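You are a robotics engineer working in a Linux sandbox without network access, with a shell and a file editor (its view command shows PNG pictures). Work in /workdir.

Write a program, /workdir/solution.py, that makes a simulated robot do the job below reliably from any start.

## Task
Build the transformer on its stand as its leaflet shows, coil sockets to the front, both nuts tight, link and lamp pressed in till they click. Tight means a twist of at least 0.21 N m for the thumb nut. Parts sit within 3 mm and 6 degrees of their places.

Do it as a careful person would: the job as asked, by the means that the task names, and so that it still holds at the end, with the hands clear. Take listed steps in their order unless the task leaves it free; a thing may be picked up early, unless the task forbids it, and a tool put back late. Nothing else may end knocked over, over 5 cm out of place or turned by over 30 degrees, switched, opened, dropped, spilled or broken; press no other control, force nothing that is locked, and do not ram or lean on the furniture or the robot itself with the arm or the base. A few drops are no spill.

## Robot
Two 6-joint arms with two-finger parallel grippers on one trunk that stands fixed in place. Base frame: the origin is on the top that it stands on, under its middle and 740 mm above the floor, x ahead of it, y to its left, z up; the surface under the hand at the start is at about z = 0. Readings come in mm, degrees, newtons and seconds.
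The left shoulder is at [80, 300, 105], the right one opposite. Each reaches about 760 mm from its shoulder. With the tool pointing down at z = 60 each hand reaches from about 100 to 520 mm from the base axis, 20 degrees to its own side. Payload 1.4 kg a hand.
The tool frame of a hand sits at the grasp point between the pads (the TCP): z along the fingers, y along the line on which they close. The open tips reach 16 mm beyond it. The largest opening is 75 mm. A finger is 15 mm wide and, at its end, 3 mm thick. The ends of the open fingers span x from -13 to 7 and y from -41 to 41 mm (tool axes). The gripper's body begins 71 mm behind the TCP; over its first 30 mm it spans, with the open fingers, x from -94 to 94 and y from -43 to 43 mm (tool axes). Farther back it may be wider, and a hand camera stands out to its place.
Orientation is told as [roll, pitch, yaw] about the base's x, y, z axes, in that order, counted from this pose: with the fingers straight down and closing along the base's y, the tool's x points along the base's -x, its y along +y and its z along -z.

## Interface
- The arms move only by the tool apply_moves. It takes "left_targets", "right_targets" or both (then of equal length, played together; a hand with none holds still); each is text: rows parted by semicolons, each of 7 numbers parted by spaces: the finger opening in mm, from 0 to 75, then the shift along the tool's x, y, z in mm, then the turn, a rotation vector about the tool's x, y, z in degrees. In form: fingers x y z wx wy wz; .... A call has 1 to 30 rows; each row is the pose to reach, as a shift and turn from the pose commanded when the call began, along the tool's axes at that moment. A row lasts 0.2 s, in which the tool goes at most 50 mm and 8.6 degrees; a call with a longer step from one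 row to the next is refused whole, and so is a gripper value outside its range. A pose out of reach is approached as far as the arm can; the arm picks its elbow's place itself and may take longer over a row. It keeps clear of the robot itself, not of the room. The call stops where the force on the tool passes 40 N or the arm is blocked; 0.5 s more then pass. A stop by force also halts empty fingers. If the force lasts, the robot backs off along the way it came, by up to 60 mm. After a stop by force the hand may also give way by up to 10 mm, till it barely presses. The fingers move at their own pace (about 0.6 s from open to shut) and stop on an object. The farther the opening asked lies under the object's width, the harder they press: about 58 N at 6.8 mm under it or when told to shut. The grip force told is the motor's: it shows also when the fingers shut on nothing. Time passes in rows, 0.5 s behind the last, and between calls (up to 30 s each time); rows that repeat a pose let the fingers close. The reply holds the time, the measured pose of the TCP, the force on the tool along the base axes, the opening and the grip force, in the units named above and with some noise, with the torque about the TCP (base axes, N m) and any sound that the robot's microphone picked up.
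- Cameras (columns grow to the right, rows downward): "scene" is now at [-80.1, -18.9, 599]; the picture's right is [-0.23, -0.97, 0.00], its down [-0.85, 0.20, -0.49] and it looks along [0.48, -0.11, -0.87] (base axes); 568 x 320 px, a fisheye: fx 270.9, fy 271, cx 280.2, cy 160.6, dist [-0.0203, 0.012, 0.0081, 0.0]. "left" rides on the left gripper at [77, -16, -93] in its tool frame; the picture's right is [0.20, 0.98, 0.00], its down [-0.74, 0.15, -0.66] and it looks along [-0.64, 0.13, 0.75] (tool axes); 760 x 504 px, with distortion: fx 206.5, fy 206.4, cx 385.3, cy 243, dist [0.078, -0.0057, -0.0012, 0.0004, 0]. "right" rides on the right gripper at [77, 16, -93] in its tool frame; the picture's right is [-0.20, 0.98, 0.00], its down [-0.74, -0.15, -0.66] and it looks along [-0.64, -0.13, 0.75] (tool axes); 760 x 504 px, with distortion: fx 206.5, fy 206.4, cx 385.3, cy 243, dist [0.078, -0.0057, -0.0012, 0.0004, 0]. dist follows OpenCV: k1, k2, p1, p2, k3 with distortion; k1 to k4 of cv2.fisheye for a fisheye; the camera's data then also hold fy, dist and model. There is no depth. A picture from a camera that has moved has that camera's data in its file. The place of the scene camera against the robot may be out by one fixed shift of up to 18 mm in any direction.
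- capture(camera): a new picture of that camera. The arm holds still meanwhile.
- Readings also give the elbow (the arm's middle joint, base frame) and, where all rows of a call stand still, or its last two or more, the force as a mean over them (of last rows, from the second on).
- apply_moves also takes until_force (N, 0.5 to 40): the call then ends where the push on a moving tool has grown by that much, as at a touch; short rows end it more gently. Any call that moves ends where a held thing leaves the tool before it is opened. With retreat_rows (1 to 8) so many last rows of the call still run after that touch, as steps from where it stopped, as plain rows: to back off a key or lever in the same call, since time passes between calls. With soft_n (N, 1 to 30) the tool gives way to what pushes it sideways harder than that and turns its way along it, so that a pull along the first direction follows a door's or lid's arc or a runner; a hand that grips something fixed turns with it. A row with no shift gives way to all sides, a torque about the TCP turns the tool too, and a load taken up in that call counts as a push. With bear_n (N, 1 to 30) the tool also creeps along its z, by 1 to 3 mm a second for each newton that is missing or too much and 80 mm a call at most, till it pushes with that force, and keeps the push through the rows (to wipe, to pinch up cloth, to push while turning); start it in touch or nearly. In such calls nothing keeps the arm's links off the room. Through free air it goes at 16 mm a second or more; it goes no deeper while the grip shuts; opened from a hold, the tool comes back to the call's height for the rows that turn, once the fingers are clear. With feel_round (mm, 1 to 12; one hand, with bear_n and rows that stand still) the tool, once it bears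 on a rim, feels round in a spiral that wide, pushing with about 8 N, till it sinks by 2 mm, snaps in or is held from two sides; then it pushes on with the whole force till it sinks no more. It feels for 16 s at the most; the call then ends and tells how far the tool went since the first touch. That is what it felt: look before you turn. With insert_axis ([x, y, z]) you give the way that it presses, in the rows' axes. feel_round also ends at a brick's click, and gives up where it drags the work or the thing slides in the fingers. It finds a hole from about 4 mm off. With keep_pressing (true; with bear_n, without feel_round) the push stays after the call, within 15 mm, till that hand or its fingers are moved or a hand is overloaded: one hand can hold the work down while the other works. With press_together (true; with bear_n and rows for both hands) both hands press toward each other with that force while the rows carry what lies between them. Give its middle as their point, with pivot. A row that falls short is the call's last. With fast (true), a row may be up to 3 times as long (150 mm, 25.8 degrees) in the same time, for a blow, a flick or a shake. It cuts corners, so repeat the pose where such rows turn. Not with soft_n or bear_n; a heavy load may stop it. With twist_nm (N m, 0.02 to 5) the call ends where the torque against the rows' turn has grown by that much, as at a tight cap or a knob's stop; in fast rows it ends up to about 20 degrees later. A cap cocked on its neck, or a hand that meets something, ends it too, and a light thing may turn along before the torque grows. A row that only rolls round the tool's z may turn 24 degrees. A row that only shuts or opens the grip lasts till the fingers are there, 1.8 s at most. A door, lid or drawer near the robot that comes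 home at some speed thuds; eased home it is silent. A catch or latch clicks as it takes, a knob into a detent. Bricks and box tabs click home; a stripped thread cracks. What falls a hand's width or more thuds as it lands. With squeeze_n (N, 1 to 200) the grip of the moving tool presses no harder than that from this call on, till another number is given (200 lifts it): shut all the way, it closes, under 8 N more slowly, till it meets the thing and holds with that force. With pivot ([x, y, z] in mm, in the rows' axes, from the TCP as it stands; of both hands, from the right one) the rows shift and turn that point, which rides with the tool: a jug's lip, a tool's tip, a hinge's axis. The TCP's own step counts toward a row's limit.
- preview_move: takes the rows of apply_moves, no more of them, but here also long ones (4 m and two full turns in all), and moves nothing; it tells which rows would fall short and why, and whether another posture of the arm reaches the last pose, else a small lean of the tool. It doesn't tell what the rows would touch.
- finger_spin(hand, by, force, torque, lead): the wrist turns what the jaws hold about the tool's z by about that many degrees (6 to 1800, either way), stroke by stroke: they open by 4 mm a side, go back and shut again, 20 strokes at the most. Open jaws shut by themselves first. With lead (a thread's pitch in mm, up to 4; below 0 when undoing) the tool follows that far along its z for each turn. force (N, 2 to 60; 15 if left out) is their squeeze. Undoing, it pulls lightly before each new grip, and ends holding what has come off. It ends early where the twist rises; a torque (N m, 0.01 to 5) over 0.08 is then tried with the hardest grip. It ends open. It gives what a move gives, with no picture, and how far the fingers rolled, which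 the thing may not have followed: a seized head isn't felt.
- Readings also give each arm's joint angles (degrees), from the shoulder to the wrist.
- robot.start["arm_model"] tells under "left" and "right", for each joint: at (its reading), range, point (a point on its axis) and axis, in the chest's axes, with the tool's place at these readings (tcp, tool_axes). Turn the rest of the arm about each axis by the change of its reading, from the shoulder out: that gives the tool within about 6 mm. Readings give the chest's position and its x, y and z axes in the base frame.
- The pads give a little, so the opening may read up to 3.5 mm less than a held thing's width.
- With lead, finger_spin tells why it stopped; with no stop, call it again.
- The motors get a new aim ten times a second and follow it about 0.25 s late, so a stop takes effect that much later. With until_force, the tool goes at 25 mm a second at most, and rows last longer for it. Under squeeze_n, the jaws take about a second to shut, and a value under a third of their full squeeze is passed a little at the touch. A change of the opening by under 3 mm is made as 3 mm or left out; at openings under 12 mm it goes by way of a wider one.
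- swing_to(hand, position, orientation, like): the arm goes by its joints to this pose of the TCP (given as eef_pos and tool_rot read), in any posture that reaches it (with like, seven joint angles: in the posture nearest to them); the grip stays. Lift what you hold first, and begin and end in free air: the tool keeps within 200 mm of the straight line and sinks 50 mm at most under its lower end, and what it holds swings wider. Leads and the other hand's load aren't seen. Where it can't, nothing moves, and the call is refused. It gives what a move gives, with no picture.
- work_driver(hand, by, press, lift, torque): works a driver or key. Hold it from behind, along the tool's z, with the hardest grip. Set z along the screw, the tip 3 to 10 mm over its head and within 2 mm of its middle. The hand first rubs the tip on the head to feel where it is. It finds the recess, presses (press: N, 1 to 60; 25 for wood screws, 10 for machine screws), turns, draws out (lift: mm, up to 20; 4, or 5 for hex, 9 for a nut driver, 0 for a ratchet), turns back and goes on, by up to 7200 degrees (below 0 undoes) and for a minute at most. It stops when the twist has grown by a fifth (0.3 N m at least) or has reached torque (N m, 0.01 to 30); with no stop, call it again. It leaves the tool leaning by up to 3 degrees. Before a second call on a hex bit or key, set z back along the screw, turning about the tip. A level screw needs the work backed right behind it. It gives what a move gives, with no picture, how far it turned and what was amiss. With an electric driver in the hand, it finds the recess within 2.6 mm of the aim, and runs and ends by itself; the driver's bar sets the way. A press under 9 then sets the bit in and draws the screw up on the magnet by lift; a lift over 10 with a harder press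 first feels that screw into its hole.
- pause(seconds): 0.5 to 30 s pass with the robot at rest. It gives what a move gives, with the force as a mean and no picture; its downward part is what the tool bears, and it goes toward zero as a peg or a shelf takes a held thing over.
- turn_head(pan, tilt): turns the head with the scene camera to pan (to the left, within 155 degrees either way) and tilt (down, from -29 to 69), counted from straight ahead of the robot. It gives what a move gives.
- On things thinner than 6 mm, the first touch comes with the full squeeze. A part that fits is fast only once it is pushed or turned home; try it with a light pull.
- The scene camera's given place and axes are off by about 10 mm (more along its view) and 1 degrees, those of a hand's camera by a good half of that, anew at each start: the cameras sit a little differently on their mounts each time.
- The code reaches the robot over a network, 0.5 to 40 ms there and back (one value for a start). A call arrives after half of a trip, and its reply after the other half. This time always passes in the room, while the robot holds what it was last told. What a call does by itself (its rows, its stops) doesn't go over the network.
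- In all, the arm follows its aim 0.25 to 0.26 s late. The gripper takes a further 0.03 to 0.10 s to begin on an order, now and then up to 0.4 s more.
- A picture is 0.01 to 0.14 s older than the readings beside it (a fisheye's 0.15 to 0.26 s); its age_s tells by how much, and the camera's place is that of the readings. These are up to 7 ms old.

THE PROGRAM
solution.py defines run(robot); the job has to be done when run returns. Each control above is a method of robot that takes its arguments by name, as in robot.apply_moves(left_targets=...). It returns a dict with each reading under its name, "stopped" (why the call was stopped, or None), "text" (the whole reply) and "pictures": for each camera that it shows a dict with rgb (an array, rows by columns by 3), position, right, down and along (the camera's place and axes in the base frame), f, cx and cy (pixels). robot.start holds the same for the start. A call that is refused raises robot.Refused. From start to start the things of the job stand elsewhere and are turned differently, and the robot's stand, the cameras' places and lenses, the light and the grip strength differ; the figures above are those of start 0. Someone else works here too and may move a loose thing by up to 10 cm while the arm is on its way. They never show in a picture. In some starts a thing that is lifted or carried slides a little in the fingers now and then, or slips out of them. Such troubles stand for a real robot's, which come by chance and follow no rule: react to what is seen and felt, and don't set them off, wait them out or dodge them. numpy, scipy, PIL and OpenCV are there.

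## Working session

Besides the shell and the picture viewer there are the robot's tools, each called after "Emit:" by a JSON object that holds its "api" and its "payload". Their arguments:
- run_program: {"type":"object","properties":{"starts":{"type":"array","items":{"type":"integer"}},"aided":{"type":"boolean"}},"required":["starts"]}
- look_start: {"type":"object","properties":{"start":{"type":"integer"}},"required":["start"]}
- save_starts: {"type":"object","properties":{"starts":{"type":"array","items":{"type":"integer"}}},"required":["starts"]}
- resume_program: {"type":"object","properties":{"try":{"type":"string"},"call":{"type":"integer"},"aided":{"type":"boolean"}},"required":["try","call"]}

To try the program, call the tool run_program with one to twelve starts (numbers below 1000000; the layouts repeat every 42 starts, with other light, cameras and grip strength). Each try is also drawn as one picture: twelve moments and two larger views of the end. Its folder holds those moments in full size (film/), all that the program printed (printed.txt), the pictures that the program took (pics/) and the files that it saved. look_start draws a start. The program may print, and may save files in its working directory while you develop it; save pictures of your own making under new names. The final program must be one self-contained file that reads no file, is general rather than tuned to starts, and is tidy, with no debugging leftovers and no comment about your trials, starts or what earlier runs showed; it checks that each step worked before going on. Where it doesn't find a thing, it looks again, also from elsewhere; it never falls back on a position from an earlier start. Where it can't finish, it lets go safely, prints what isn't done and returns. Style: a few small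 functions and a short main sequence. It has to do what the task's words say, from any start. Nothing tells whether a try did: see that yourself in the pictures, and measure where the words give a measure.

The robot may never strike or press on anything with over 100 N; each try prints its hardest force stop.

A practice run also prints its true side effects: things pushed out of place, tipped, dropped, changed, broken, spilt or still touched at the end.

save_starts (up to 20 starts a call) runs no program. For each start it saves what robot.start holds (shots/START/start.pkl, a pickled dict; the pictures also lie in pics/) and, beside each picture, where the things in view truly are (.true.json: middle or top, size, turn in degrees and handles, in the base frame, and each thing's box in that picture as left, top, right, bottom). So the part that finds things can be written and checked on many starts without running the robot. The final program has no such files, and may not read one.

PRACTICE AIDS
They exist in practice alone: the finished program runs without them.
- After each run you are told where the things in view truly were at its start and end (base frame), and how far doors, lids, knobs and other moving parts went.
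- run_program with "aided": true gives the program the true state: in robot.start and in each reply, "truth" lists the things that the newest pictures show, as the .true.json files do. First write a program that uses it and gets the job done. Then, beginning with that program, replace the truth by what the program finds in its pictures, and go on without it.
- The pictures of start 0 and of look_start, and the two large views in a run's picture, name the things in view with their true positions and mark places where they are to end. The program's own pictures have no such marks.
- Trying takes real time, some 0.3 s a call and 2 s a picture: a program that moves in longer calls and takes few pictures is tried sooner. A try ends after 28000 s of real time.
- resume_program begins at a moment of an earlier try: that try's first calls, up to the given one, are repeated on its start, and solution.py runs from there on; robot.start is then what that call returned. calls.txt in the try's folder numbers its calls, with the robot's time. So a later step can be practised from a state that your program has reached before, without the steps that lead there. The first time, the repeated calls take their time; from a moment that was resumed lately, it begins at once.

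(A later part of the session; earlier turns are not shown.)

Emit:
{"api": "run_program", "payload": {"starts": [36,5,9,11,40,7,4,15,18,3,0,16], "aided": true}}

```text
start 36: the program ran to its end; ended at 1062 s after 689 calls; force stops 0; side effects: tf link is still touched; picture: runs/020_start36/film.png
truly, at the start (base frame, mm): iron core middle [414.0, -4.0, 35.0], turned -175.0 degrees; red coil middle [187.0, -333.0, 23.0], turned -77.0 degrees; blue coil middle [257.0, -53.0, 23.0], turned 84.0 degrees; iron yoke middle [474.0, -418.0, 10.0], turned -140.0 degrees; clamp bar middle [473.0, -188.0, 6.0], turned -100.0 degrees; thumb nut middle [357.0, -123.0, 8.0], turned 96.0 degrees; thumb nut middle [279.0, -455.0, 8.0], turned 153.0 degrees; yellow bridging link middle [348.0, -440.0, 24.0], turned -77.0 degrees; white lamp block middle [95.0, -445.0, 8.0], turned -151.0 degrees; five keycap middle [235.0, -641.0, 7.0], turned -114.0 degrees; three keycap middle [234.0, -694.0, 7.0], turned -67.0 degrees; minus keycap middle [288.0, -638.0, 7.0], turned -70.0 degrees; equals keycap middle [288.0, -696.0, 7.0], turned -62.0 degrees; seven keycap middle [337.0, -638.0, 7.0], turned -69.0 degrees; red patch lead middle [368.0, 145.0, 3.0]; six keycap middle [338.0, -696.0, 7.0], turned -94.0 degrees
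truly, at the end (base frame, mm): iron core middle [335.0, -270.0, 51.0], turned 90.0 degrees; red coil middle [324.0, -235.0, 59.0], turned -90.0 degrees; blue coil middle [325.0, -305.0, 59.0], turned -90.0 degrees; iron yoke middle [336.0, -270.0, 96.0], turned -90.0 degrees; clamp bar middle [336.0, -270.0, 112.0], turned -90.0 degrees; thumb nut middle [335.0, -346.0, 125.0], turned 80.0 degrees; thumb nut middle [335.0, -194.0, 125.0], turned 172.0 degrees; yellow bridging link middle [300.0, -235.0, 64.0], turned -89.0 degrees; small beech holder middle [354.0, -467.0, 10.0], turned -77.0 degrees; green banana plug middle [261.0, 47.0, 6.0], turned -90.0 degrees; green patch lead middle [368.0, 67.0, 3.0]; green banana plug middle [261.0, 87.0, 6.0], turned -90.0 degrees; transformer leaflet middle [633.0, -269.0, 133.0], turned -90.0 degrees; red banana plug middle [261.0, 125.0, 6.0], turned -90.0 degrees; red patch lead middle [368.0, 145.0, 3.0]; red banana plug middle [261.0, 165.0, 6.0], turned -90.0 degrees

Mishap: the red coil is not where it was.
Mishap: the right arm was stopped: out of reach.
Mishap: the right arm was stopped: out of reach.
Mishap: the right arm was stopped: out of reach.
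Mishap: the right arm was stopped: out of reach.
^^^^
  File "solution.py", line 1699, in body
    persist(install, cell, thing, tries=4)
    ~~~~~~~^^^^^^^^^^^^^^^^^^^^^^^^^^^^^^^
  File "solution.py", line 1532, in persist
    raise Failed(reason)
<run_path>.Failed: the right arm was stopped: out of reach

core[ 0.1 -0.2 0. ] red[-0.1 0.4 0. ] blue[ 0.5 -0.3 0.1] yoke[ 0.9 -0.1 -0. ] clamp[ 0.5 -0.4 -0.3] [0, 0, 0, 3, 0, 0, 0, 0, 0, 0, 0] 138/0.16 42/0.15 15/0.45 21/0.45 6/0.71 6/0.53

start 5: the program ran to its end; ended at 2056 s after 837 calls; force stops 0; side effects: none; picture: runs/020_start5/film.png
truly, at the start (base frame, mm): iron core middle [359.0, 177.0, 35.0], turned -86.0 degrees; red coil middle [178.0, -118.0, 23.0], turned -60.0 degrees; blue coil middle [247.0, 72.0, 23.0], turned -75.0 degrees; iron yoke middle [527.0, -309.0, 10.0], turned -16.0 degrees; clamp bar middle [460.0, -163.0, 6.0], turned -106.0 degrees; thumb nut middle [470.0, -18.0, 8.0], turned 28.0 degrees; thumb nut middle [173.0, -214.0, 8.0], turned -139.0 degrees; yellow bridging link middle [352.0, -232.0, 24.0], turned -88.0 degrees; white lamp block middle [215.0, -356.0, 8.0], turned 123.0 degrees; green patch lead middle [368.0, 267.0, 3.0]; small beech holder middle [353.0, -263.0, 10.0], turned -88.0 degrees; red patch lead middle [368.0, 345.0, 3.0]; green banana plug middle [261.0, 287.0, 6.0], turned -90.0 degrees; red banana plug middle [261.0, 325.0, 6.0], turned -90.0 degrees; green banana plug middle [261.0, 247.0, 6.0], turned -90.0 degrees; red banana plug middle [261.0, 365.0, 6.0], turned -90.0 degrees
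truly, at the end (base frame, mm): iron core middle [335.0, -70.0, 51.0], turned -90.0 degrees; red coil middle [325.0, -35.0, 59.0], turned -90.0 degrees; blue coil middle [325.0, -106.0, 59.0], turned -88.0 degrees; iron yoke middle [335.0, -69.0, 96.0], turned 90.0 degrees; clamp bar middle [335.0, -69.0, 112.0], turned -90.0 degrees; thumb nut middle [335.0, 6.0, 125.0], turned 17.0 degrees; thumb nut middle [335.0, -146.0, 125.0], turned -111.0 degrees; yellow bridging link middle [300.0, -35.0, 64.0], turned -89.0 degrees; white lamp block middle [300.0, -107.0, 71.0], turned 92.0 degrees; green banana plug middle [261.0, 247.0, 6.0], turned -90.0 degrees; green banana plug middle [261.0, 287.0, 6.0], turned -90.0 degrees; three keycap middle [234.0, -494.0, 7.0], turned -67.0 degrees; red banana plug middle [261.0, 325.0, 6.0], turned -90.0 degrees; five keycap middle [235.0, -441.0, 7.0], turned -114.0 degrees; equals keycap middle [288.0, -496.0, 7.0], turned -62.0 degrees; minus keycap middle [288.0, -438.0, 7.0], turned -70.0 degrees
holder 0.24x3, lamp 0.21x3
Mishap: the lamp is not where it was.
Mishap: the lamp is nowhere in sight.
Mishap: the lamp is nowhere in sight.
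Mishap: the lamp is nowhere in sight.
^^^^^^^^^^^^^^^
  File "solution.py", line 1699, in body
    persist(install, cell, thing, tries=4)
    ~~~~~~~^^^^^^^^^^^^^^^^^^^^^^^^^^^^^^^
  File "solution.py", line 1532, in persist
    raise Failed(reason)
<run_path>.Failed: the lamp is nowhere in sight

core[-0.4 0.6 -0.2] red[0.5 0.3 0.1] blue[-0.4 -1.  0.3] yoke[ 0.3 1. -0. ] clamp[-0.  0.7 -0.6] link[1.9 0.5 0.3] [0, 1, 0, 0, 0, 0, 0, 0, 0] 72/0.2 78/0.16 12/0.49 60/0.55 6/0.58 9/0.47

start 9: the program ran to its end; ended at 1369 s after 792 calls; force stops 0; side effects: none; picture: runs/020_start9/film.png
truly, at the start (base frame, mm): iron core middle [468.0, 156.0, 35.0], turned -146.0 degrees; red coil middle [182.0, -148.0, 23.0], turned -86.0 degrees; blue coil middle [276.0, 135.0, 23.0], turned 76.0 degrees; iron yoke middle [483.0, -339.0, 10.0], turned -171.0 degrees; clamp bar middle [452.0, -137.0, 6.0], turned -87.0 degrees; thumb nut middle [383.0, 70.0, 8.0], turned 57.0 degrees; thumb nut middle [226.0, -278.0, 8.0], turned 81.0 degrees; yellow bridging link middle [286.0, -225.0, 6.0], turned 84.0 degrees; white lamp block middle [315.0, -306.0, 8.0], turned -17.0 degrees; small beech holder middle [380.0, -255.0, 10.0], turned -90.0 degrees; green patch lead middle [368.0, 267.0, 3.0]; red patch lead middle [368.0, 345.0, 3.0]; green banana plug middle [261.0, 287.0, 6.0], turned -90.0 degrees; red banana plug middle [261.0, 325.0, 6.0], turned -90.0 degrees; green banana plug middle [261.0, 247.0, 6.0], turned -90.0 degrees; zero keycap middle [391.0, -441.0, 7.0], turned -120.0 degrees
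truly, at the end (base frame, mm): iron core middle [335.0, -70.0, 51.0], turned -90.0 degrees; red coil middle [325.0, -35.0, 59.0], turned -90.0 degrees; blue coil middle [324.0, -105.0, 59.0], turned -88.0 degrees; iron yoke middle [335.0, -71.0, 96.0], turned -90.0 degrees; clamp bar middle [336.0, -70.0, 112.0], turned -90.0 degrees; thumb nut middle [335.0, 6.0, 125.0], turned 103.0 degrees; thumb nut middle [335.0, -146.0, 125.0], turned 124.0 degrees; yellow bridging link middle [300.0, -35.0, 64.0], turned 89.0 degrees; white lamp block middle [300.0, -106.0, 71.0], turned 92.0 degrees; three keycap middle [234.0, -494.0, 7.0], turned -67.0 degrees; five keycap middle [235.0, -441.0, 7.0], turned -114.0 degrees; equals keycap middle [288.0, -496.0, 7.0], turned -62.0 degrees; minus keycap middle [288.0, -438.0, 7.0], turned -70.0 degrees; six keycap middle [338.0, -496.0, 7.0], turned -94.0 degrees; seven keycap middle [337.0, -438.0, 7.0], turned -69.0 degrees; kit calculator case middle [340.0, -630.0, 18.0], turned -90.0 degrees
lamp 0.31x3
Mishap: the right arm was stopped: stopped in row 6 (right hand): the held thing left the tool; the commanded pose is now the measured one.
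Mishap: the right arm was stopped: stopped in row 6 (right hand): the held thing left the tool; the commanded pose is now the measured one.
DONE
core[ 0.2 0.3 -0.4] red[-0.1 -0.1 0.3] blue[ 0.1 -0.1 0.3] yoke[-0.4 -1.1 0.1] clamp[ 0.8 -0.1 -0.1] link[-0.9 1.  0.4] lamp[-0.5 -1.4 -0.4] [1, 0, 0, 0, 0, 0, 0, 0, 0] 144/0.16 42/0.13 12/0.48 72/0.72 3/0.46 6/0.5

start 11: the program ran to its end; ended at 287 s after 88 calls; force stops 0; side effects: none; picture: runs/020_start11/film.png
truly, at the start (base frame, mm): iron core middle [350.0, 127.0, 35.0], turned 65.0 degrees; red coil middle [165.0, -262.0, 23.0], turned -44.0 degrees; blue coil middle [140.0, 5.0, 23.0], turned -102.0 degrees; iron yoke middle [412.0, -294.0, 10.0], turned -136.0 degrees; clamp bar middle [63.0, -110.0, 6.0], turned -12.0 degrees; thumb nut middle [430.0, -83.0, 8.0], turned -17.0 degrees; thumb nut middle [220.0, -346.0, 8.0], turned 10.0 degrees; yellow bridging link middle [308.0, -302.0, 24.0], turned -85.0 degrees; white lamp block middle [371.0, -9.0, 8.0], turned -166.0 degrees; red patch lead middle [318.0, 295.0, 3.0]; small beech holder middle [311.0, -333.0, 10.0], turned -85.0 degrees; green patch lead middle [318.0, 217.0, 3.0]; red banana plug middle [211.0, 315.0, 6.0], turned -90.0 degrees; red banana plug middle [211.0, 275.0, 6.0], turned -90.0 degrees; green banana plug middle [211.0, 237.0, 6.0], turned -90.0 degrees; zero keycap middle [341.0, -491.0, 7.0], turned -120.0 degrees
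truly, at the end (base frame, mm): iron core middle [285.0, -120.0, 51.0], turned 89.0 degrees; red coil middle [165.0, -262.0, 23.0], turned -44.0 degrees; blue coil middle [140.0, 5.0, 23.0], turned -102.0 degrees; iron yoke middle [412.0, -294.0, 10.0], turned -136.0 degrees; clamp bar middle [63.0, -110.0, 6.0], turned -12.0 degrees; thumb nut middle [430.0, -83.0, 8.0], turned -17.0 degrees; yellow bridging link middle [308.0, -302.0, 24.0], turned -85.0 degrees; white lamp block middle [371.0, -9.0, 8.0], turned -166.0 degrees; small beech holder middle [311.0, -333.0, 10.0], turned -85.0 degrees; five keycap middle [185.0, -491.0, 7.0], turned -114.0 degrees; minus keycap middle [238.0, -488.0, 7.0], turned -70.0 degrees; seven keycap middle [287.0, -488.0, 7.0], turned -69.0 degrees; three keycap middle [184.0, -544.0, 7.0], turned -67.0 degrees; red banana plug middle [211.0, 315.0, 6.0], turned -90.0 degrees; equals keycap middle [238.0, -546.0, 7.0], turned -62.0 degrees; red banana plug middle [211.0, 275.0, 6.0], turned -90.0 degrees

Mishap: the right arm was stopped: out of reach.
Mishap: the right arm was stopped: out of reach.
Mishap: the right arm was stopped: out of reach.
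Mishap: the right arm was stopped: out of reach.
^^^^
  File "solution.py", line 1699, in body
    persist(install, cell, thing, tries=4)
    ~~~~~~~^^^^^^^^^^^^^^^^^^^^^^^^^^^^^^^
  File "solution.py", line 1532, in persist
    raise Failed(reason)
<run_path>.Failed: the right arm was stopped: out of reach

core[ 0.2 0.4 -0.3] [0]

start 40: the program ran to its end; ended at 1355 s after 709 calls; force stops 0; side effects: tf lamp is still touched; picture: runs/020_start40/film.png
truly, at the start (base frame, mm): iron core middle [146.0, -188.0, 35.0], turned -64.0 degrees; red coil middle [173.0, -331.0, 23.0], turned -103.0 degrees; blue coil middle [262.0, 43.0, 23.0], turned -95.0 degrees; iron yoke middle [455.0, -346.0, 10.0], turned 56.0 degrees; clamp bar middle [223.0, -136.0, 6.0], turned -81.0 degrees; thumb nut middle [452.0, 48.0, 8.0], turned -169.0 degrees; thumb nut middle [295.0, -362.0, 8.0], turned -133.0 degrees; yellow bridging link middle [358.0, -328.0, 24.0], turned -80.0 degrees; white lamp block middle [449.0, -43.0, 8.0], turned -166.0 degrees; red patch lead middle [368.0, 245.0, 3.0]; small beech holder middle [363.0, -358.0, 10.0], turned -80.0 degrees; green patch lead middle [368.0, 167.0, 3.0]; red banana plug middle [261.0, 265.0, 6.0], turned -90.0 degrees; red banana plug middle [261.0, 225.0, 6.0], turned -90.0 degrees; green banana plug middle [261.0, 187.0, 6.0], turned -90.0 degrees; green banana plug middle [261.0, 147.0, 6.0], turned -90.0 degrees
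truly, at the end (base frame, mm): iron core middle [335.0, -170.0, 51.0], turned -90.0 degrees; red coil middle [324.0, -135.0, 59.0], turned -90.0 degrees; blue coil middle [324.0, -205.0, 59.0], turned -90.0 degrees; iron yoke middle [335.0, -171.0, 96.0], turned 90.0 degrees; clamp bar middle [336.0, -169.0, 112.0], turned -90.0 degrees; thumb nut middle [335.0, -246.0, 125.0], turned 136.0 degrees; thumb nut middle [335.0, -94.0, 125.0], turned -128.0 degrees; yellow bridging link middle [300.0, -135.0, 63.0], turned -90.0 degrees; white lamp block middle [291.0, -217.0, 166.0], turned 89.0 degrees; small beech holder middle [362.0, -359.0, 10.0], turned -79.0 degrees; five keycap middle [235.0, -541.0, 7.0], turned -114.0 degrees; three keycap middle [234.0, -594.0, 7.0], turned -67.0 degrees; minus keycap middle [288.0, -538.0, 7.0], turned -70.0 degrees; equals keycap middle [288.0, -596.0, 7.0], turned -62.0 degrees; seven keycap middle [337.0, -538.0, 7.0], turned -69.0 degrees; six keycap middle [338.0, -596.0, 7.0], turned -94.0 degrees

Mishap: the right nut is not where it was.
Mishap: the right arm was stopped: out of reach.
Mishap: something is in the left hand's way.
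Mishap: the left arm was stopped: out of reach.
Mishap: the left arm was stopped: out of reach.
Mishap: the left arm was stopped: out of reach.
^^^^^
  File "solution.py", line 1699, in body
    persist(install, cell, thing, tries=4)
    ~~~~~~~^^^^^^^^^^^^^^^^^^^^^^^^^^^^^^^
  File "solution.py", line 1532, in persist
    raise Failed(reason)
<run_path>.Failed: the left arm was stopped: out of reach

core[-0.1 -0.3 -0.2] red[-0.3 -0.6 0.3] blue[ 0.1 -0.3 0.4] yoke[ 0.1 -0.7 -0.2] clamp[0.6 0.5 0.1] link[1. 0.5 0.1] [0, 0, 0, 3, 0, 0, 0, 0] 54/0.2 66/0.16 3/0.48 9/0.47

start 7: the program ran to its end; ended at 1531 s after 847 calls; force stops 0; side effects: tf link is still touched; picture: runs/020_start7/film.png
truly, at the start (base frame, mm): iron core middle [342.0, 5.0, 35.0], turned 9.0 degrees; red coil middle [232.0, -425.0, 23.0], turned -76.0 degrees; blue coil middle [236.0, -90.0, 23.0], turned -137.0 degrees; iron yoke middle [463.0, -460.0, 10.0], turned 120.0 degrees; clamp bar middle [476.0, -302.0, 6.0], turned 75.0 degrees; thumb nut middle [380.0, -131.0, 8.0], turned 124.0 degrees; thumb nut middle [176.0, -506.0, 8.0], turned 129.0 degrees; yellow bridging link middle [317.0, -416.0, 6.0], turned 143.0 degrees; white lamp block middle [238.0, -348.0, 10.0], turned -179.0 degrees; red patch lead middle [368.0, 145.0, 3.0]; small beech holder middle [380.0, -455.0, 10.0], turned -90.0 degrees; red banana plug middle [261.0, 165.0, 6.0], turned -90.0 degrees; half adder chart middle [629.0, 310.0, 133.0], turned -90.0 degrees; transformer leaflet middle [628.0, -230.0, 133.0], turned -90.0 degrees; red banana plug middle [261.0, 125.0, 6.0], turned -90.0 degrees; green patch lead middle [368.0, 67.0, 3.0]
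truly, at the end (base frame, mm): iron core middle [335.0, -270.0, 51.0], turned -90.0 degrees; red coil middle [324.0, -235.0, 59.0], turned -90.0 degrees; blue coil middle [324.0, -305.0, 59.0], turned -90.0 degrees; iron yoke middle [335.0, -270.0, 96.0], turned -90.0 degrees; clamp bar middle [336.0, -269.0, 112.0], turned 90.0 degrees; thumb nut middle [335.0, -194.0, 125.0], turned 160.0 degrees; thumb nut middle [335.0, -346.0, 125.0], turned 50.0 degrees; yellow bridging link middle [300.0, -235.0, 64.0], turned 90.0 degrees; white lamp block middle [238.0, -348.0, 10.0], turned -179.0 degrees; small beech holder middle [380.0, -455.0, 10.0], turned -90.0 degrees; green banana plug middle [261.0, 47.0, 6.0], turned -90.0 degrees; green patch lead middle [368.0, 67.0, 3.0]; green banana plug middle [261.0, 87.0, 6.0], turned -90.0 degrees; transformer leaflet middle [628.0, -230.0, 133.0], turned -90.0 degrees; red banana plug middle [261.0, 125.0, 6.0], turned -90.0 degrees; red patch lead middle [368.0, 145.0, 3.0]
lamp 0.28x3
Mishap: the right arm was stopped: stopped in row 8 (right hand): the held thing left the tool; the commanded pose is now the measured one.
Mishap: the right arm was stopped: out of reach.
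Mishap: the right arm was stopped: out of reach.
Mishap: the link does not go into its place.
Mishap: the right arm was stopped: out of reach.
^^^^
  File "solution.py", line 1699, in body
    persist(install, cell, thing, tries=4)
    ~~~~~~~^^^^^^^^^^^^^^^^^^^^^^^^^^^^^^^
  File "solution.py", line 1532, in persist
    raise Failed(reason)
<run_path>.Failed: the right arm was stopped: out of reach

core[-0. -0.2 -0. ] red[0. 0.1 0.3] blue[-0.3 -0.3 0.5] yoke[-0.5 0.2 -0. ] clamp[ 0.4 0.2 -0.3] [0, 0, 0, 0, 0, 0, 0, 0, 0, 1] 96/0.19 102/0.14 6/0.56 48/0.53 6/0.81 6/0.6

start 4: the program ran to its end; ended at 1608 s after 885 calls; force stops 0; side effects: none; picture: runs/020_start4/film.png
truly, at the start (base frame, mm): iron core middle [453.0, 78.0, 35.0], turned -42.0 degrees; red coil middle [248.0, -181.0, 23.0], turned 59.0 degrees; blue coil middle [149.0, 40.0, 23.0], turned -91.0 degrees; iron yoke middle [138.0, -171.0, 10.0], turned -76.0 degrees; clamp bar middle [471.0, -73.0, 6.0], turned -89.0 degrees; thumb nut middle [296.0, 129.0, 8.0], turned 90.0 degrees; thumb nut middle [289.0, -317.0, 8.0], turned 21.0 degrees; yellow bridging link middle [410.0, -218.0, 24.0], turned -88.0 degrees; white lamp block middle [411.0, -324.0, 8.0], turned -88.0 degrees; green patch lead middle [368.0, 267.0, 3.0]; red patch lead middle [368.0, 345.0, 3.0]; small beech holder middle [411.0, -249.0, 10.0], turned -88.0 degrees; green banana plug middle [261.0, 287.0, 6.0], turned -90.0 degrees; red banana plug middle [261.0, 325.0, 6.0], turned -90.0 degrees; green banana plug middle [261.0, 247.0, 6.0], turned -90.0 degrees; red banana plug middle [261.0, 365.0, 6.0], turned -90.0 degrees
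truly, at the end (base frame, mm): iron core middle [335.0, -70.0, 51.0], turned -90.0 degrees; red coil middle [325.0, -34.0, 59.0], turned -91.0 degrees; blue coil middle [325.0, -105.0, 59.0], turned -90.0 degrees; iron yoke middle [336.0, -69.0, 96.0], turned -89.0 degrees; clamp bar middle [336.0, -69.0, 112.0], turned -90.0 degrees; thumb nut middle [335.0, -146.0, 125.0], turned 41.0 degrees; thumb nut middle [335.0, 6.0, 125.0], turned 24.0 degrees; yellow bridging link middle [301.0, -34.0, 63.0], turned -91.0 degrees; white lamp block middle [320.0, -260.0, 8.0], turned -29.0 degrees; small beech holder middle [409.0, -249.0, 10.0], turned -87.0 degrees; seven keycap middle [337.0, -438.0, 7.0], turned -69.0 degrees; minus keycap middle [288.0, -438.0, 7.0], turned -70.0 degrees; zero keycap middle [391.0, -441.0, 7.0], turned -120.0 degrees; five keycap middle [235.0, -441.0, 7.0], turned -114.0 degrees; six keycap middle [338.0, -496.0, 7.0], turned -94.0 degrees; equals keycap middle [288.0, -496.0, 7.0], turned -62.0 degrees
yoke 0.14x8 BAD
Mishap: the left arm was stopped: stopped in row 6 (left hand): the held thing left the tool; the commanded pose is now the measured one.
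Mishap: the right arm was stopped: stopped in row 7 (right hand): the held thing left the tool; the commanded pose is now the measured one.
Mishap: the yoke is not where it was.
Mishap: the right arm was stopped: out of reach.
Mishap: the right arm was stopped: out of reach.
Mishap: the right arm was stopped: out of reach.
Mishap: something is in the right hand's way.
Mishap: something is in the right hand's way.
Mishap: something is in the right hand's way.
Mishap: something is in the right hand's way.
^^^^^^^
  File "solution.py", line 1699, in body
    persist(install, cell, thing, tries=4)
    ~~~~~~~^^^^^^^^^^^^^^^^^^^^^^^^^^^^^^^
  File "solution.py", line 1532, in persist
    raise Failed(reason)
<run_path>.Failed: something is in the right hand's way

core[ 0.6 0.4 -0. ] red[-0.5 0.8 0.2] blue[ 0. -0.1 0.5] yoke[ 0.7 0.7 -0.2] clamp[0.8 0.9 0.4] link[1. 0.5 0.3] [0, 0, 0, 3, 0, 0, 2, 0] 138/0.13 60/0.13 9/0.49 45/0.55 9/0.69 6/0.61

start 15: the program ran to its end; ended at 658 s after 276 calls; force stops 0; side effects: tf yoke is still touched; picture: runs/020_start15/film.png
truly, at the start (base frame, mm): iron core middle [468.0, 166.0, 35.0], turned 14.0 degrees; red coil middle [188.0, -233.0, 23.0], turned -56.0 degrees; blue coil middle [209.0, 92.0, 23.0], turned -97.0 degrees; iron yoke middle [440.0, 73.0, 10.0], turned 157.0 degrees; clamp bar middle [461.0, -91.0, 6.0], turned -90.0 degrees; thumb nut middle [280.0, 166.0, 8.0], turned 111.0 degrees; thumb nut middle [271.0, -246.0, 8.0], turned 42.0 degrees; yellow bridging link middle [433.0, -247.0, 24.0], turned -102.0 degrees; white lamp block middle [413.0, -76.0, 8.0], turned 4.0 degrees; small beech holder middle [426.0, -277.0, 10.0], turned -102.0 degrees; green patch lead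 middle [368.0, 267.0, 3.0]; red patch lead middle [368.0, 345.0, 3.0]; green banana plug middle [261.0, 287.0, 6.0], turned -90.0 degrees; red banana plug middle [261.0, 325.0, 6.0], turned -90.0 degrees; green banana plug middle [261.0, 247.0, 6.0], turned -90.0 degrees; red banana plug middle [261.0, 365.0, 6.0], turned -90.0 degrees
truly, at the end (base frame, mm): iron core middle [317.0, -72.0, 48.0], turned 98.0 degrees; red coil middle [290.0, -40.0, 56.0], turned -81.0 degrees; blue coil middle [300.0, -110.0, 56.0], turned -82.0 degrees; iron yoke middle [374.0, 85.0, 20.0], turned 44.0 degrees; clamp bar middle [461.0, -91.0, 6.0], turned -90.0 degrees; thumb nut middle [280.0, 166.0, 8.0], turned 111.0 degrees; thumb nut middle [271.0, -246.0, 8.0], turned 42.0 degrees; yellow bridging link middle [433.0, -247.0, 24.0], turned -102.0 degrees; white lamp block middle [299.0, -298.0, 8.0], turned -38.0 degrees; green patch lead middle [368.0, 267.0, 3.0]; green banana plug middle [261.0, 247.0, 6.0], turned -90.0 degrees; green banana plug middle [261.0, 287.0, 6.0], turned -90.0 degrees; three keycap middle [234.0, -494.0, 7.0], turned -67.0 degrees; five keycap middle [235.0, -441.0, 7.0], turned -114.0 degrees; red patch lead middle [368.0, 345.0, 3.0]; equals keycap middle [288.0, -496.0, 7.0], turned -62.0 degrees

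Mishap: the left arm was stopped: out of reach.
Mishap: something is in the left hand's way.
Mishap: something is in the left hand's way.
Mishap: something is in the left hand's way.
^^^^^^^^
  File "solution.py", line 1699, in body
    persist(install, cell, thing, tries=4)
    ~~~~~~~^^^^^^^^^^^^^^^^^^^^^^^^^^^^^^^
  File "solution.py", line 1532, in persist
    raise Failed(reason)
<run_path>.Failed: something is in the left hand's way

core[ 0.2 0.4 -0.2] red[-0.2 -0.5 0.2] blue[ 0.3 -0.3 0.3] [2, 0, 0]

start 18: the program ran to its end; ended at 2110 s after 952 calls; force stops 0; side effects: tf lamp is still touched; picture: runs/020_start18/film.png
truly, at the start (base frame, mm): iron core middle [423.0, 78.0, 35.0], turned -20.0 degrees; red coil middle [188.0, -270.0, 23.0], turned -83.0 degrees; blue coil middle [282.0, 39.0, 23.0], turned -59.0 degrees; iron yoke middle [184.0, -172.0, 10.0], turned 56.0 degrees; clamp bar middle [483.0, -264.0, 6.0], turned -80.0 degrees; thumb nut middle [375.0, 13.0, 8.0], turned -67.0 degrees; yellow bridging link middle [299.0, -376.0, 6.0], turned -19.0 degrees; white lamp block middle [390.0, -281.0, 8.0], turned 92.0 degrees; red patch lead middle [368.0, 245.0, 3.0]; small beech holder middle [380.0, -355.0, 10.0], turned -90.0 degrees; green patch lead middle [368.0, 167.0, 3.0]; red banana plug middle [261.0, 265.0, 6.0], turned -90.0 degrees; red banana plug middle [261.0, 225.0, 6.0], turned -90.0 degrees; green banana plug middle [261.0, 187.0, 6.0], turned -90.0 degrees; green banana plug middle [261.0, 147.0, 6.0], turned -90.0 degrees; half adder chart middle [629.0, 410.0, 133.0], turned -90.0 degrees
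truly, at the end (base frame, mm): iron core middle [335.0, -170.0, 51.0], turned -90.0 degrees; red coil middle [325.0, -135.0, 59.0], turned -90.0 degrees; blue coil middle [325.0, -205.0, 59.0], turned -90.0 degrees; iron yoke middle [335.0, -170.0, 96.0], turned -90.0 degrees; clamp bar middle [335.0, -170.0, 112.0], turned 90.0 degrees; thumb nut middle [335.0, -94.0, 125.0], turned -50.0 degrees; thumb nut middle [335.0, -246.0, 125.0], turned -92.0 degrees; yellow bridging link middle [300.0, -135.0, 64.0], turned 89.0 degrees; white lamp block middle [299.0, -205.0, 71.0], turned 90.0 degrees; small beech holder middle [380.0, -355.0, 10.0], turned -90.0 degrees; minus keycap middle [288.0, -538.0, 7.0], turned -70.0 degrees; seven keycap middle [337.0, -538.0, 7.0], turned -69.0 degrees; red banana plug middle [261.0, 265.0, 6.0], turned -90.0 degrees; transformer leaflet middle [635.0, -125.0, 133.0], turned -90.0 degrees; five keycap middle [235.0, -541.0, 7.0], turned -114.0 degrees; zero keycap middle [391.0, -541.0, 7.0], turned -120.0 degrees
yoke 0.0x8 BAD
Mishap: the yoke is nowhere in sight.
Mishap: the yoke is nowhere in sight.
Mishap: the right arm was stopped: stopped in row 5 (right hand): the held thing left the tool; the commanded pose is now the measured one.
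Mishap: the right arm was stopped: out of reach.
Mishap: the right arm was stopped: out of reach.
Mishap: the right arm was stopped: out of reach.
Mishap: the right arm was stopped: out of reach.
Mishap: the right arm was stopped: out of reach.
^^^^
  File "solution.py", line 1699, in body
    persist(install, cell, thing, tries=4)
    ~~~~~~~^^^^^^^^^^^^^^^^^^^^^^^^^^^^^^^
  File "solution.py", line 1532, in persist
    raise Failed(reason)
<run_path>.Failed: the right arm was stopped: out of reach

core[ 0.3 0.1 -0.3] red[ 0.2 -2. -0. ] blue[-0. -0.  0.3] yoke[0.1 0.1 0.1] clamp[-0.2 -0.3 -0.2] link[-1.4 0.9 0.7] [1, 0, 0, 2, 0, 0, 0, 0, 0, 0, 0, 0] 126/0.14 54/0.18 6/0.47 39/0.46 6/0.52 6/0.48

start 3: the program ran to its end; ended at 1904 s after 1022 calls; force stops 0; side effects: none; picture: runs/020_start3/film.png
truly, at the start (base frame, mm): iron core middle [375.0, 36.0, 35.0], turned 0.0 degrees; red coil middle [224.0, -233.0, 23.0], turned -77.0 degrees; blue coil middle [187.0, 96.0, 23.0], turned 138.0 degrees; iron yoke middle [386.0, -363.0, 10.0], turned -175.0 degrees; clamp bar middle [469.0, -207.0, 6.0], turned 116.0 degrees; thumb nut middle [482.0, 62.0, 8.0], turned 64.0 degrees; thumb nut middle [224.0, -306.0, 8.0], turned 132.0 degrees; yellow bridging link middle [334.0, -197.0, 6.0], turned -15.0 degrees; white lamp block middle [179.0, -158.0, 8.0], turned 176.0 degrees; small beech holder middle [372.0, -259.0, 10.0], turned -89.0 degrees; green patch lead middle [368.0, 267.0, 3.0]; red patch lead middle [368.0, 345.0, 3.0]; green banana plug middle [261.0, 287.0, 6.0], turned -90.0 degrees; red banana plug middle [261.0, 325.0, 6.0], turned -90.0 degrees; green banana plug middle [261.0, 247.0, 6.0], turned -90.0 degrees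; red banana plug middle [261.0, 365.0, 6.0], turned -90.0 degrees
truly, at the end (base frame, mm): iron core middle [335.0, -70.0, 51.0], turned -90.0 degrees; red coil middle [324.0, -35.0, 59.0], turned -90.0 degrees; blue coil middle [325.0, -105.0, 59.0], turned -90.0 degrees; iron yoke middle [335.0, -69.0, 96.0], turned -90.0 degrees; clamp bar middle [335.0, -71.0, 112.0], turned -90.0 degrees; thumb nut middle [335.0, -146.0, 125.0], turned -17.0 degrees; thumb nut middle [335.0, 6.0, 125.0], turned 127.0 degrees; yellow bridging link middle [270.0, -291.0, 6.0], turned -39.0 degrees; white lamp block middle [179.0, -158.0, 8.0], turned 176.0 degrees; small beech holder middle [379.0, -256.0, 10.0], turned -82.0 degrees; seven keycap middle [337.0, -438.0, 7.0], turned -69.0 degrees; minus keycap middle [288.0, -438.0, 7.0], turned -70.0 degrees; zero keycap middle [391.0, -441.0, 7.0], turned -120.0 degrees; five keycap middle [235.0, -441.0, 7.0], turned -114.0 degrees; six keycap middle [338.0, -496.0, 7.0], turned -94.0 degrees; equals keycap middle [288.0, -496.0, 7.0], turned -62.0 degrees
core 0.62x3
Mishap: the right arm was stopped: stopped in row 6 (right hand): the held thing left the tool; the commanded pose is now the measured one.
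Mishap: something is in the left hand's way.
Mishap: the left arm was stopped: stopped in row 4 (left hand): the held thing left the tool; the commanded pose is now the measured one.
Mishap: the yoke does not sit right.
Mishap: the yoke does not sit right.
Mishap: the right arm was stopped: out of reach.
Mishap: the right arm was stopped: out of reach.
Mishap: the right arm was stopped: out of reach.
Mishap: the right arm was stopped: out of reach.
Mishap: something is in the right hand's way.
Mishap: the link is not where it was.
Mishap: something is in the right hand's way.
Mishap: the link is not where it was.
^^^^^^^^^^^^^^^
  File "solution.py", line 1699, in body
    persist(install, cell, thing, tries=4)
    ~~~~~~~^^^^^^^^^^^^^^^^^^^^^^^^^^^^^^^
  File "solution.py", line 1532, in persist
    raise Failed(reason)
<run_path>.Failed: the link is not where it was

core[ 0.3 0.4 -0. ] red[-0.  0.9 0.1] blue[ 0.4 -0.2 0.3] yoke[-0.2 -1.4 -0.1] yoke[-4.7 -2.2 0.5] yoke[ 0.3 0.6 -0.1] clamp[ 0.2 -0.4 0.3] [0, 0, 0, 1, 3, 3, 0, 0, 0] 132/0.22 78/0.16 18/0.52 57/0.5 3/0.49 6/0.57

start 0: the program ran to its end; ended at 1752 s after 922 calls; force stops 0; side effects: tf lamp is still touched; picture: runs/020_start0/film.png
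truly, at the start (base frame, mm): iron core middle [137.0, 50.0, 35.0], turned -46.0 degrees; red coil middle [189.0, -121.0, 23.0], turned 16.0 degrees; blue coil middle [234.0, 68.0, 23.0], turned -63.0 degrees; iron yoke middle [475.0, -247.0, 10.0], turned -114.0 degrees; clamp bar middle [450.0, -38.0, 6.0], turned 66.0 degrees; thumb nut middle [327.0, 95.0, 8.0], turned -104.0 degrees; thumb nut middle [208.0, -203.0, 8.0], turned -85.0 degrees; yellow bridging link middle [288.0, -216.0, 6.0], turned 86.0 degrees; white lamp block middle [336.0, -303.0, 8.0], turned 133.0 degrees; small beech holder middle [386.0, -268.0, 10.0], turned -101.0 degrees; green patch lead middle [368.0, 267.0, 3.0]; red patch lead middle [368.0, 345.0, 3.0]; green banana plug middle [261.0, 287.0, 6.0], turned -90.0 degrees; red banana plug middle [261.0, 325.0, 6.0], turned -90.0 degrees; green banana plug middle [261.0, 247.0, 6.0], turned -90.0 degrees; red banana plug middle [261.0, 365.0, 6.0], turned -90.0 degrees
truly, at the end (base frame, mm): iron core middle [335.0, -70.0, 51.0], turned 90.0 degrees; red coil middle [325.0, -35.0, 59.0], turned -90.0 degrees; blue coil middle [324.0, -105.0, 59.0], turned -90.0 degrees; iron yoke middle [334.0, -71.0, 96.0], turned -91.0 degrees; clamp bar middle [335.0, -70.0, 112.0], turned 89.0 degrees; thumb nut middle [335.0, 6.0, 125.0], turned -95.0 degrees; thumb nut middle [335.0, -146.0, 125.0], turned -117.0 degrees; yellow bridging link middle [300.0, -34.0, 64.0], turned 89.0 degrees; white lamp block middle [315.0, -277.0, 8.0], turned -160.0 degrees; small beech holder middle [386.0, -268.0, 10.0], turned -101.0 degrees; seven keycap middle [337.0, -438.0, 7.0], turned -69.0 degrees; minus keycap middle [288.0, -438.0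, 7.0], turned -70.0 degrees; zero keycap middle [391.0, -441.0, 7.0], turned -120.0 degrees; five keycap middle [235.0, -441.0, 7.0], turned -114.0 degrees; six keycap middle [338.0, -496.0, 7.0], turned -94.0 degrees; equals keycap middle [288.0, -496.0, 7.0], turned -62.0 degrees

Mishap: the red coil does not go into its place.
Mishap: something is in the right hand's way.
Mishap: something is in the right hand's way.
Mishap: something is in the right hand's way.
Mishap: something is in the right hand's way.
^^^^^^^
  File "solution.py", line 1699, in body
    persist(install, cell, thing, tries=4)
    ~~~~~~~^^^^^^^^^^^^^^^^^^^^^^^^^^^^^^^
  File "solution.py", line 1532, in persist
    raise Failed(reason)
<run_path>.Failed: something is in the right hand's way

core[ 0.4 0.5 -0.6] red[-0.4 0.7 -0.1] blue[-0.3 -0.3 0.1] yoke[-0.9 -0.8 0.1] clamp[ 0.6 -0.2 0.1] link[-0.5 -0.9 0.5] [3, 0, 0, 2, 0, 0, 0, 0] 6/0.13 6/0.54 75/0.45 3/0.56 6/0.56 9/0.53

start 16: the program did not end by itself; ended at 132 s after 32 calls; force stops 0; side effects: none; picture: runs/020_start16/film.png
truly, at the start (base frame, mm): iron core middle [476.0, 199.0, 35.0], turned 104.0 degrees; red coil middle [225.0, -205.0, 23.0], turned -72.0 degrees; blue coil middle [135.0, -17.0, 23.0], turned 160.0 degrees; iron yoke middle [478.0, -271.0, 10.0], turned -85.0 degrees; clamp bar middle [449.0, 12.0, 6.0], turned -60.0 degrees; thumb nut middle [274.0, 167.0, 8.0], turned -115.0 degrees; thumb nut middle [252.0, -300.0, 8.0], turned -54.0 degrees; yellow bridging link middle [313.0, -288.0, 6.0], turned 112.0 degrees; white lamp block middle [548.0, -331.0, 8.0], turned 13.0 degrees; green patch lead middle [368.0, 267.0, 3.0]; small beech holder middle [380.0, -255.0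, 10.0], turned -90.0 degrees; red patch lead middle [368.0, 345.0, 3.0]; green banana plug middle [261.0, 287.0, 6.0], turned -90.0 degrees; red banana plug middle [261.0, 325.0, 6.0], turned -90.0 degrees; green banana plug middle [261.0, 247.0, 6.0], turned -90.0 degrees; zero keycap middle [391.0, -441.0, 7.0], turned -120.0 degrees
truly, at the end (base frame, mm): red coil middle [225.0, -205.0, 23.0], turned -72.0 degrees; blue coil middle [135.0, -17.0, 23.0], turned 160.0 degrees; iron yoke middle [478.0, -271.0, 10.0], turned -85.0 degrees; clamp bar middle [449.0, 12.0, 6.0], turned -60.0 degrees; thumb nut middle [274.0, 167.0, 8.0], turned -115.0 degrees; thumb nut middle [252.0, -300.0, 8.0], turned -54.0 degrees; yellow bridging link middle [313.0, -288.0, 6.0], turned 112.0 degrees; white lamp block middle [548.0, -331.0, 8.0], turned 13.0 degrees; three keycap middle [234.0, -494.0, 7.0], turned -67.0 degrees; five keycap middle [235.0, -441.0, 7.0], turned -114.0 degrees; equals keycap middle [288.0, -496.0, 7.0], turned -62.0 degrees; minus keycap middle [288.0, -438.0, 7.0], turned -70.0 degrees; six keycap middle [338.0, -496.0, 7.0], turned -94.0 degrees; small beech holder middle [380.0, -255.0, 10.0], turned -90.0 degrees; seven keycap middle [337.0, -438.0, 7.0], turned -69.0 degrees; kit calculator case middle [340.0, -630.0, 18.0], turned -90.0 degrees
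```

```bash
cd /workdir; ls runs/020_start16; tail -5 runs/020_start16/calls.txt | cut -c1-300; cat runs/020_start16/printed.txt; echo ----; grep -n -B6 "mishap the right arm was stopped: out" runs/020_start36/notes.txt | cut -c1-400 | head -70
```

```text
calls.txt
film
film.png
pics
printed.txt
solution.py
28 120.8 s capture
29 126.1 s apply_moves
30 126.1 s capture
31 131.9 s apply_moves
32 132.0 s capture
----
516-lower 7 0 [ 0.46 -0.15  7.99]
517-inserted link 0
518-press 6 [-0.67  0.82 -0.04  0.15  0.48  0.2 ] [-0.9, -0.3, 7.8]
519-press 9 [-1.39  1.13 -2.06  0.21  0.69  0.28] [1.1, 0.2, 10.3]
520-press 12 [-2.73  0.94 -3.48  0.21  0.89  0.38] [-0.9, 0.6, 10.6]
521-said ["right hand out of reach, approached as far as the arm can: row 2 (row 2: the arm would meet the robot's body; short by 9.0 mm and 2.0 degrees)"]
522:mishap the right arm was stopped: out of reach
--
537-lower 7 0 [0.65 0.7  7.74]
538-inserted link 0
539-press 6 [-0.6   0.75 -0.33 -0.12  0.55  0.05] [-1.1, 0.3, 7.9]
540-press 9 [-1.58  1.18 -2.44 -0.05  0.65  0.24] [-1.6, -2.8, 9.5]
541-press 12 [-2.46  1.62 -3.39 -0.06  1.05  0.41] [-1.8, -0.5, 13.2]
542-said ["right hand out of reach, approached as far as the arm can: row 2 (row 2: the arm would meet the robot's body; short by 6.0 mm and 1.0 degrees)"]
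543:mishap the right arm was stopped: out of reach
--
558-lower 7 0 [0.53 0.86 7.67]
559-inserted link 0
560-press 6 [-0.81  1.15 -0.51  0.01  0.58  0.28] [-1.6, -0.7, 8.1]
561-press 9 [-1.44  0.89 -2.98 -0.14  1.07  0.16] [-1.7, 1.6, 11.6]
562-press 12 [-3.21  1.8  -3.91 -0.02  1.47  0.65] [-3.4, 0.8, 11.7]
563-said ["right hand out of reach, approached as far as the arm can: row 2 (row 2: the arm would meet the robot's body; short by 5.0 mm and 1.0 degrees)"]
564:mishap the right arm was stopped: out of reach
--
579-lower 7 0 [ 0.92 -0.1   8.49]
580-inserted link 0
581-press 6 [-0.81  0.67  0.73 -0.4   0.36  0.29] [-0.6, -0.8, 5.5]
582-press 9 [-1.52  0.79 -0.62 -0.42  0.77  0.22] [1.0, 2.2, 8.4]
583-press 12 [-3.31  1.28 -3.16 -0.29  1.27  0.5 ] [-1.3, -0.6, 8.8]
584-said ["right hand out of reach, approached as far as the arm can: row 2 (row 2: the arm would meet the robot's body; short by 5.0 mm and 1.0 degrees)"]
585:mishap the right arm was stopped: out of reach
```

```bash
cd /workdir; cat dev/lib.py; for s in 11 40 7 4 15 18 3; do echo == $s; grep -h "as far as" runs/020_start$s/notes.txt | cut -c1-330 | head -4; done
```

```text
import glob,pickle,json,sys,time
for _f in sorted(glob.glob('/workdir/src/[a-y]_*.py')): exec(compile(open(_f).read(),_f,'exec'))
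np.set_printoptions(precision=2,suppress=True,linewidth=170)
def load(s): return pickle.load(open(f'/workdir/shots/{s}/start.pkl','rb'))
def truth_pose(x):
    n=x['name']; c=x['centre']; y=x.get('yaw',0)
    kind=[k for k in('core','coil','yoke','bar','nut','link','lamp','holder') if k in n.split()]
    if not kind: return None
    kind=kind[0]; T=pose(c)@turn(2,y-90)
    if kind=='coil': return n.split()[0],pose((c[0],c[1],c[2]-23))@turn(2,y+90)@shift(10.5,0,0)
    if x['tilt']>45: T=T@turn(1,90)
    T=T@shift(0,0,-x['size'][2]/2)
    if kind=='nut': T[2,3]-=.5
    return kind,T
def truth(s):
    out={}
    for f in sorted(glob.glob(f'/workdir/shots/{s}/pics/*.true.json')):
        for x in json.load(open(f))['things']:
            p=truth_pose(x)
            if p: out[(p[0],tuple(x['centre']))]=p
    return list(out.values())
SH=dict(core=CORE,yoke=YOKE,bar=BAR,nut=NUT,link=LINK,lamp=LAMP,holder=HOLDER,red=coil_shape('red'),blue=coil_shape('blue'),stand=STAND)
def draw(view,items,scale=1,gam=.7,flip=False):
    im=cv2.resize((255*(view.picture['rgb']/255.)**gam).astype(np.uint8),None,fx=scale,fy=scale,interpolation=cv2.INTER_CUBIC)
    for m,T in items:
        for u in view.edges(m,T,[b for b in items if b[1] is not T])[1]:
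            x,y=((u+.5)*scale-.5).round().astype(int); im[y,x]=(0,255,0)
    return im[::-1,::-1].copy() if flip else im
def sheet(ims,cols,name='s'):
    ims=list(ims); h=max(i.shape[0] for i in ims); w=max(i.shape[1] for i in ims)
    ims=[np.pad(i,((0,h-i.shape[0]),(0,w-i.shape[1]),(0,0))) for i in ims]
    while len(ims)%cols: ims.append(ims[0]*0)
    cv2.imwrite(f'/workdir/pics/{name}.png',np.vstack([np.hstack(ims[i:i+cols]) for i in range(0,len(ims),cols)])[...,::-1])
STANDS=pickle.load(open('/workdir/dev/stands.pkl','rb'))
def true_stand(s):
    p=STANDS[s%42][:2,3]; return shift(round((p[0]-335.5)/50)*50+335.5,round((p[1]+70)/50)*50-70,0)
def log_of(run): return pickle.load(open(f'/workdir/runs/{run}/log.pkl','rb'))
def view_of(l):
    hand=inv(l[7]); r=[(FINGER_SHAPE, hand @ np.diag([1, s, 1, 1]) @ shift(y=l[6] / 2)) for s in pm(1)] + [(PALM_SHAPE, hand)]
    v=View(l[2],l[3],r); v.table=l[4]; v.side=l[1]; return v
def survey_of(run):
    L=log_of(run); end=[l for l in L if l[0]=='end'][0]; V=[view_of(l) for l in L if l[0]=='look' and l[8]]
    for v,p in zip(V,end[3]): v.pose=p
    s=int(run.split('start')[1]); W=end[1]@inv(true_stand(s))
    return V,end[1],[(k,W@T) for k,T in truth(s%42)],end
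def cell_of(run,label):
    g=globals(); src=open('/workdir/src/z_dev.py').read(); 
    if 'restore' not in g:
        exec(src[src.index('def restore'):src.index('def truth_pose')],g)
    class R: pass
    return restore(R,f'/workdir/runs/{run}/ck_{label}.pkl')
def note(*a): pass
== 11
said ["right hand out of reach, approached as far as the arm can: row 1 (row 1: the arm would meet the robot's body; short by 6.0 mm and 1.0 degrees)"]
said ['right hand out of reach, approached as far as the arm can: row 2 (row 2: joint 4 at its end (1 is at the shoulder); short by 8.0 mm and 0.0 degrees)']
said ["right hand out of reach, approached as far as the arm can: row 3 (row 3: the arm would meet the robot's body; short by 8.0 mm and 0.0 degrees)"]
said ['right hand out of reach, approached as far as the arm can: row 1 (row 1: joint 4 at its end (1 is at the shoulder); short by 4.0 mm and 0.0 degrees)']
== 40
said ["right hand out of reach, approached as far as the arm can: row 1 (row 1: the arm can't take that pose from this posture; short by 0.0 mm and 3.0 degrees)"]
said ['left hand out of reach, approached as far as the arm can: row 3 (row 3: the arm would meet the other arm; short by 22.0 mm and 3.0 degrees)']
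said ['left hand out of reach, approached as far as the arm can: row 1 (row 1: the arm would meet the other arm; short by 23.0 mm and 1.0 degrees)']
said ['left hand out of reach, approached as far as the arm can: row 1 (row 1: the arm would meet the other arm; short by 36.0 mm and 3.0 degrees)']
== 7
said ["right hand out of reach, approached as far as the arm can: row 2 (row 2: the arm would meet the robot's body; short by 5.0 mm and 1.0 degrees)"]
said ["right hand out of reach, approached as far as the arm can: row 2 (row 2: the arm would meet the robot's body; short by 4.0 mm and 1.0 degrees)"]
said ["right hand out of reach, approached as far as the arm can: row 1 (row 1: the arm would meet the robot's body; short by 9.0 mm and 2.0 degrees)"]
== 4
said ["right hand out of reach, approached as far as the arm can: row 1 (row 1: the arm can't take that pose from this posture; short by 0.0 mm and 4.0 degrees)"]
said ["right hand out of reach, approached as far as the arm can: row 1 (row 1: the arm can't take that pose from this posture; short by 0.0 mm and 3.0 degrees)"]
said ["right hand out of reach, approached as far as the arm can: row 1 (row 1: the arm can't take that pose from this posture; short by 0.0 mm and 3.0 degrees)"]
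== 15
said ['left hand out of reach, approached as far as the arm can: row 5 (row 5: joint 4 at its end (1 is at the shoulder); short by 4.0 mm and 3.0 degrees)']
== 18
said ["right hand out of reach, approached as far as the arm can: row 1 (row 1: the arm can't take that pose from this posture; short by 0.0 mm and 3.0 degrees)"]
said ["right hand out of reach, approached as far as the arm can: row 2 (row 2: the arm would meet the robot's body; short by 7.0 mm and 2.0 degrees)"]
said ["right hand out of reach, approached as far as the arm can: row 2 (row 2: the arm would meet the robot's body; short by 7.0 mm and 2.0 degrees)"]
said ["right hand out of reach, approached as far as the arm can: row 2 (row 2: the arm would meet the robot's body; short by 7.0 mm and 1.0 degrees)"]
== 3
said ["right hand out of reach, approached as far as the arm can: row 1 (row 1: the arm can't take that pose from this posture; short by 0.0 mm and 3.0 degrees)"]
said ["right hand out of reach, approached as far as the arm can: row 1 (row 1: the arm can't take that pose from this posture; short by 0.0 mm and 3.0 degrees)"]
said ["right hand out of reach, approached as far as the arm can: row 1 (row 1: the arm can't take that pose from this posture; short by 0.0 mm and 3.0 degrees)"]
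said ["right hand out of reach, approached as far as the arm can: row 1 (row 1: the arm can't take that pose from this posture; short by 0.0 mm and 3.0 degrees)"]
```

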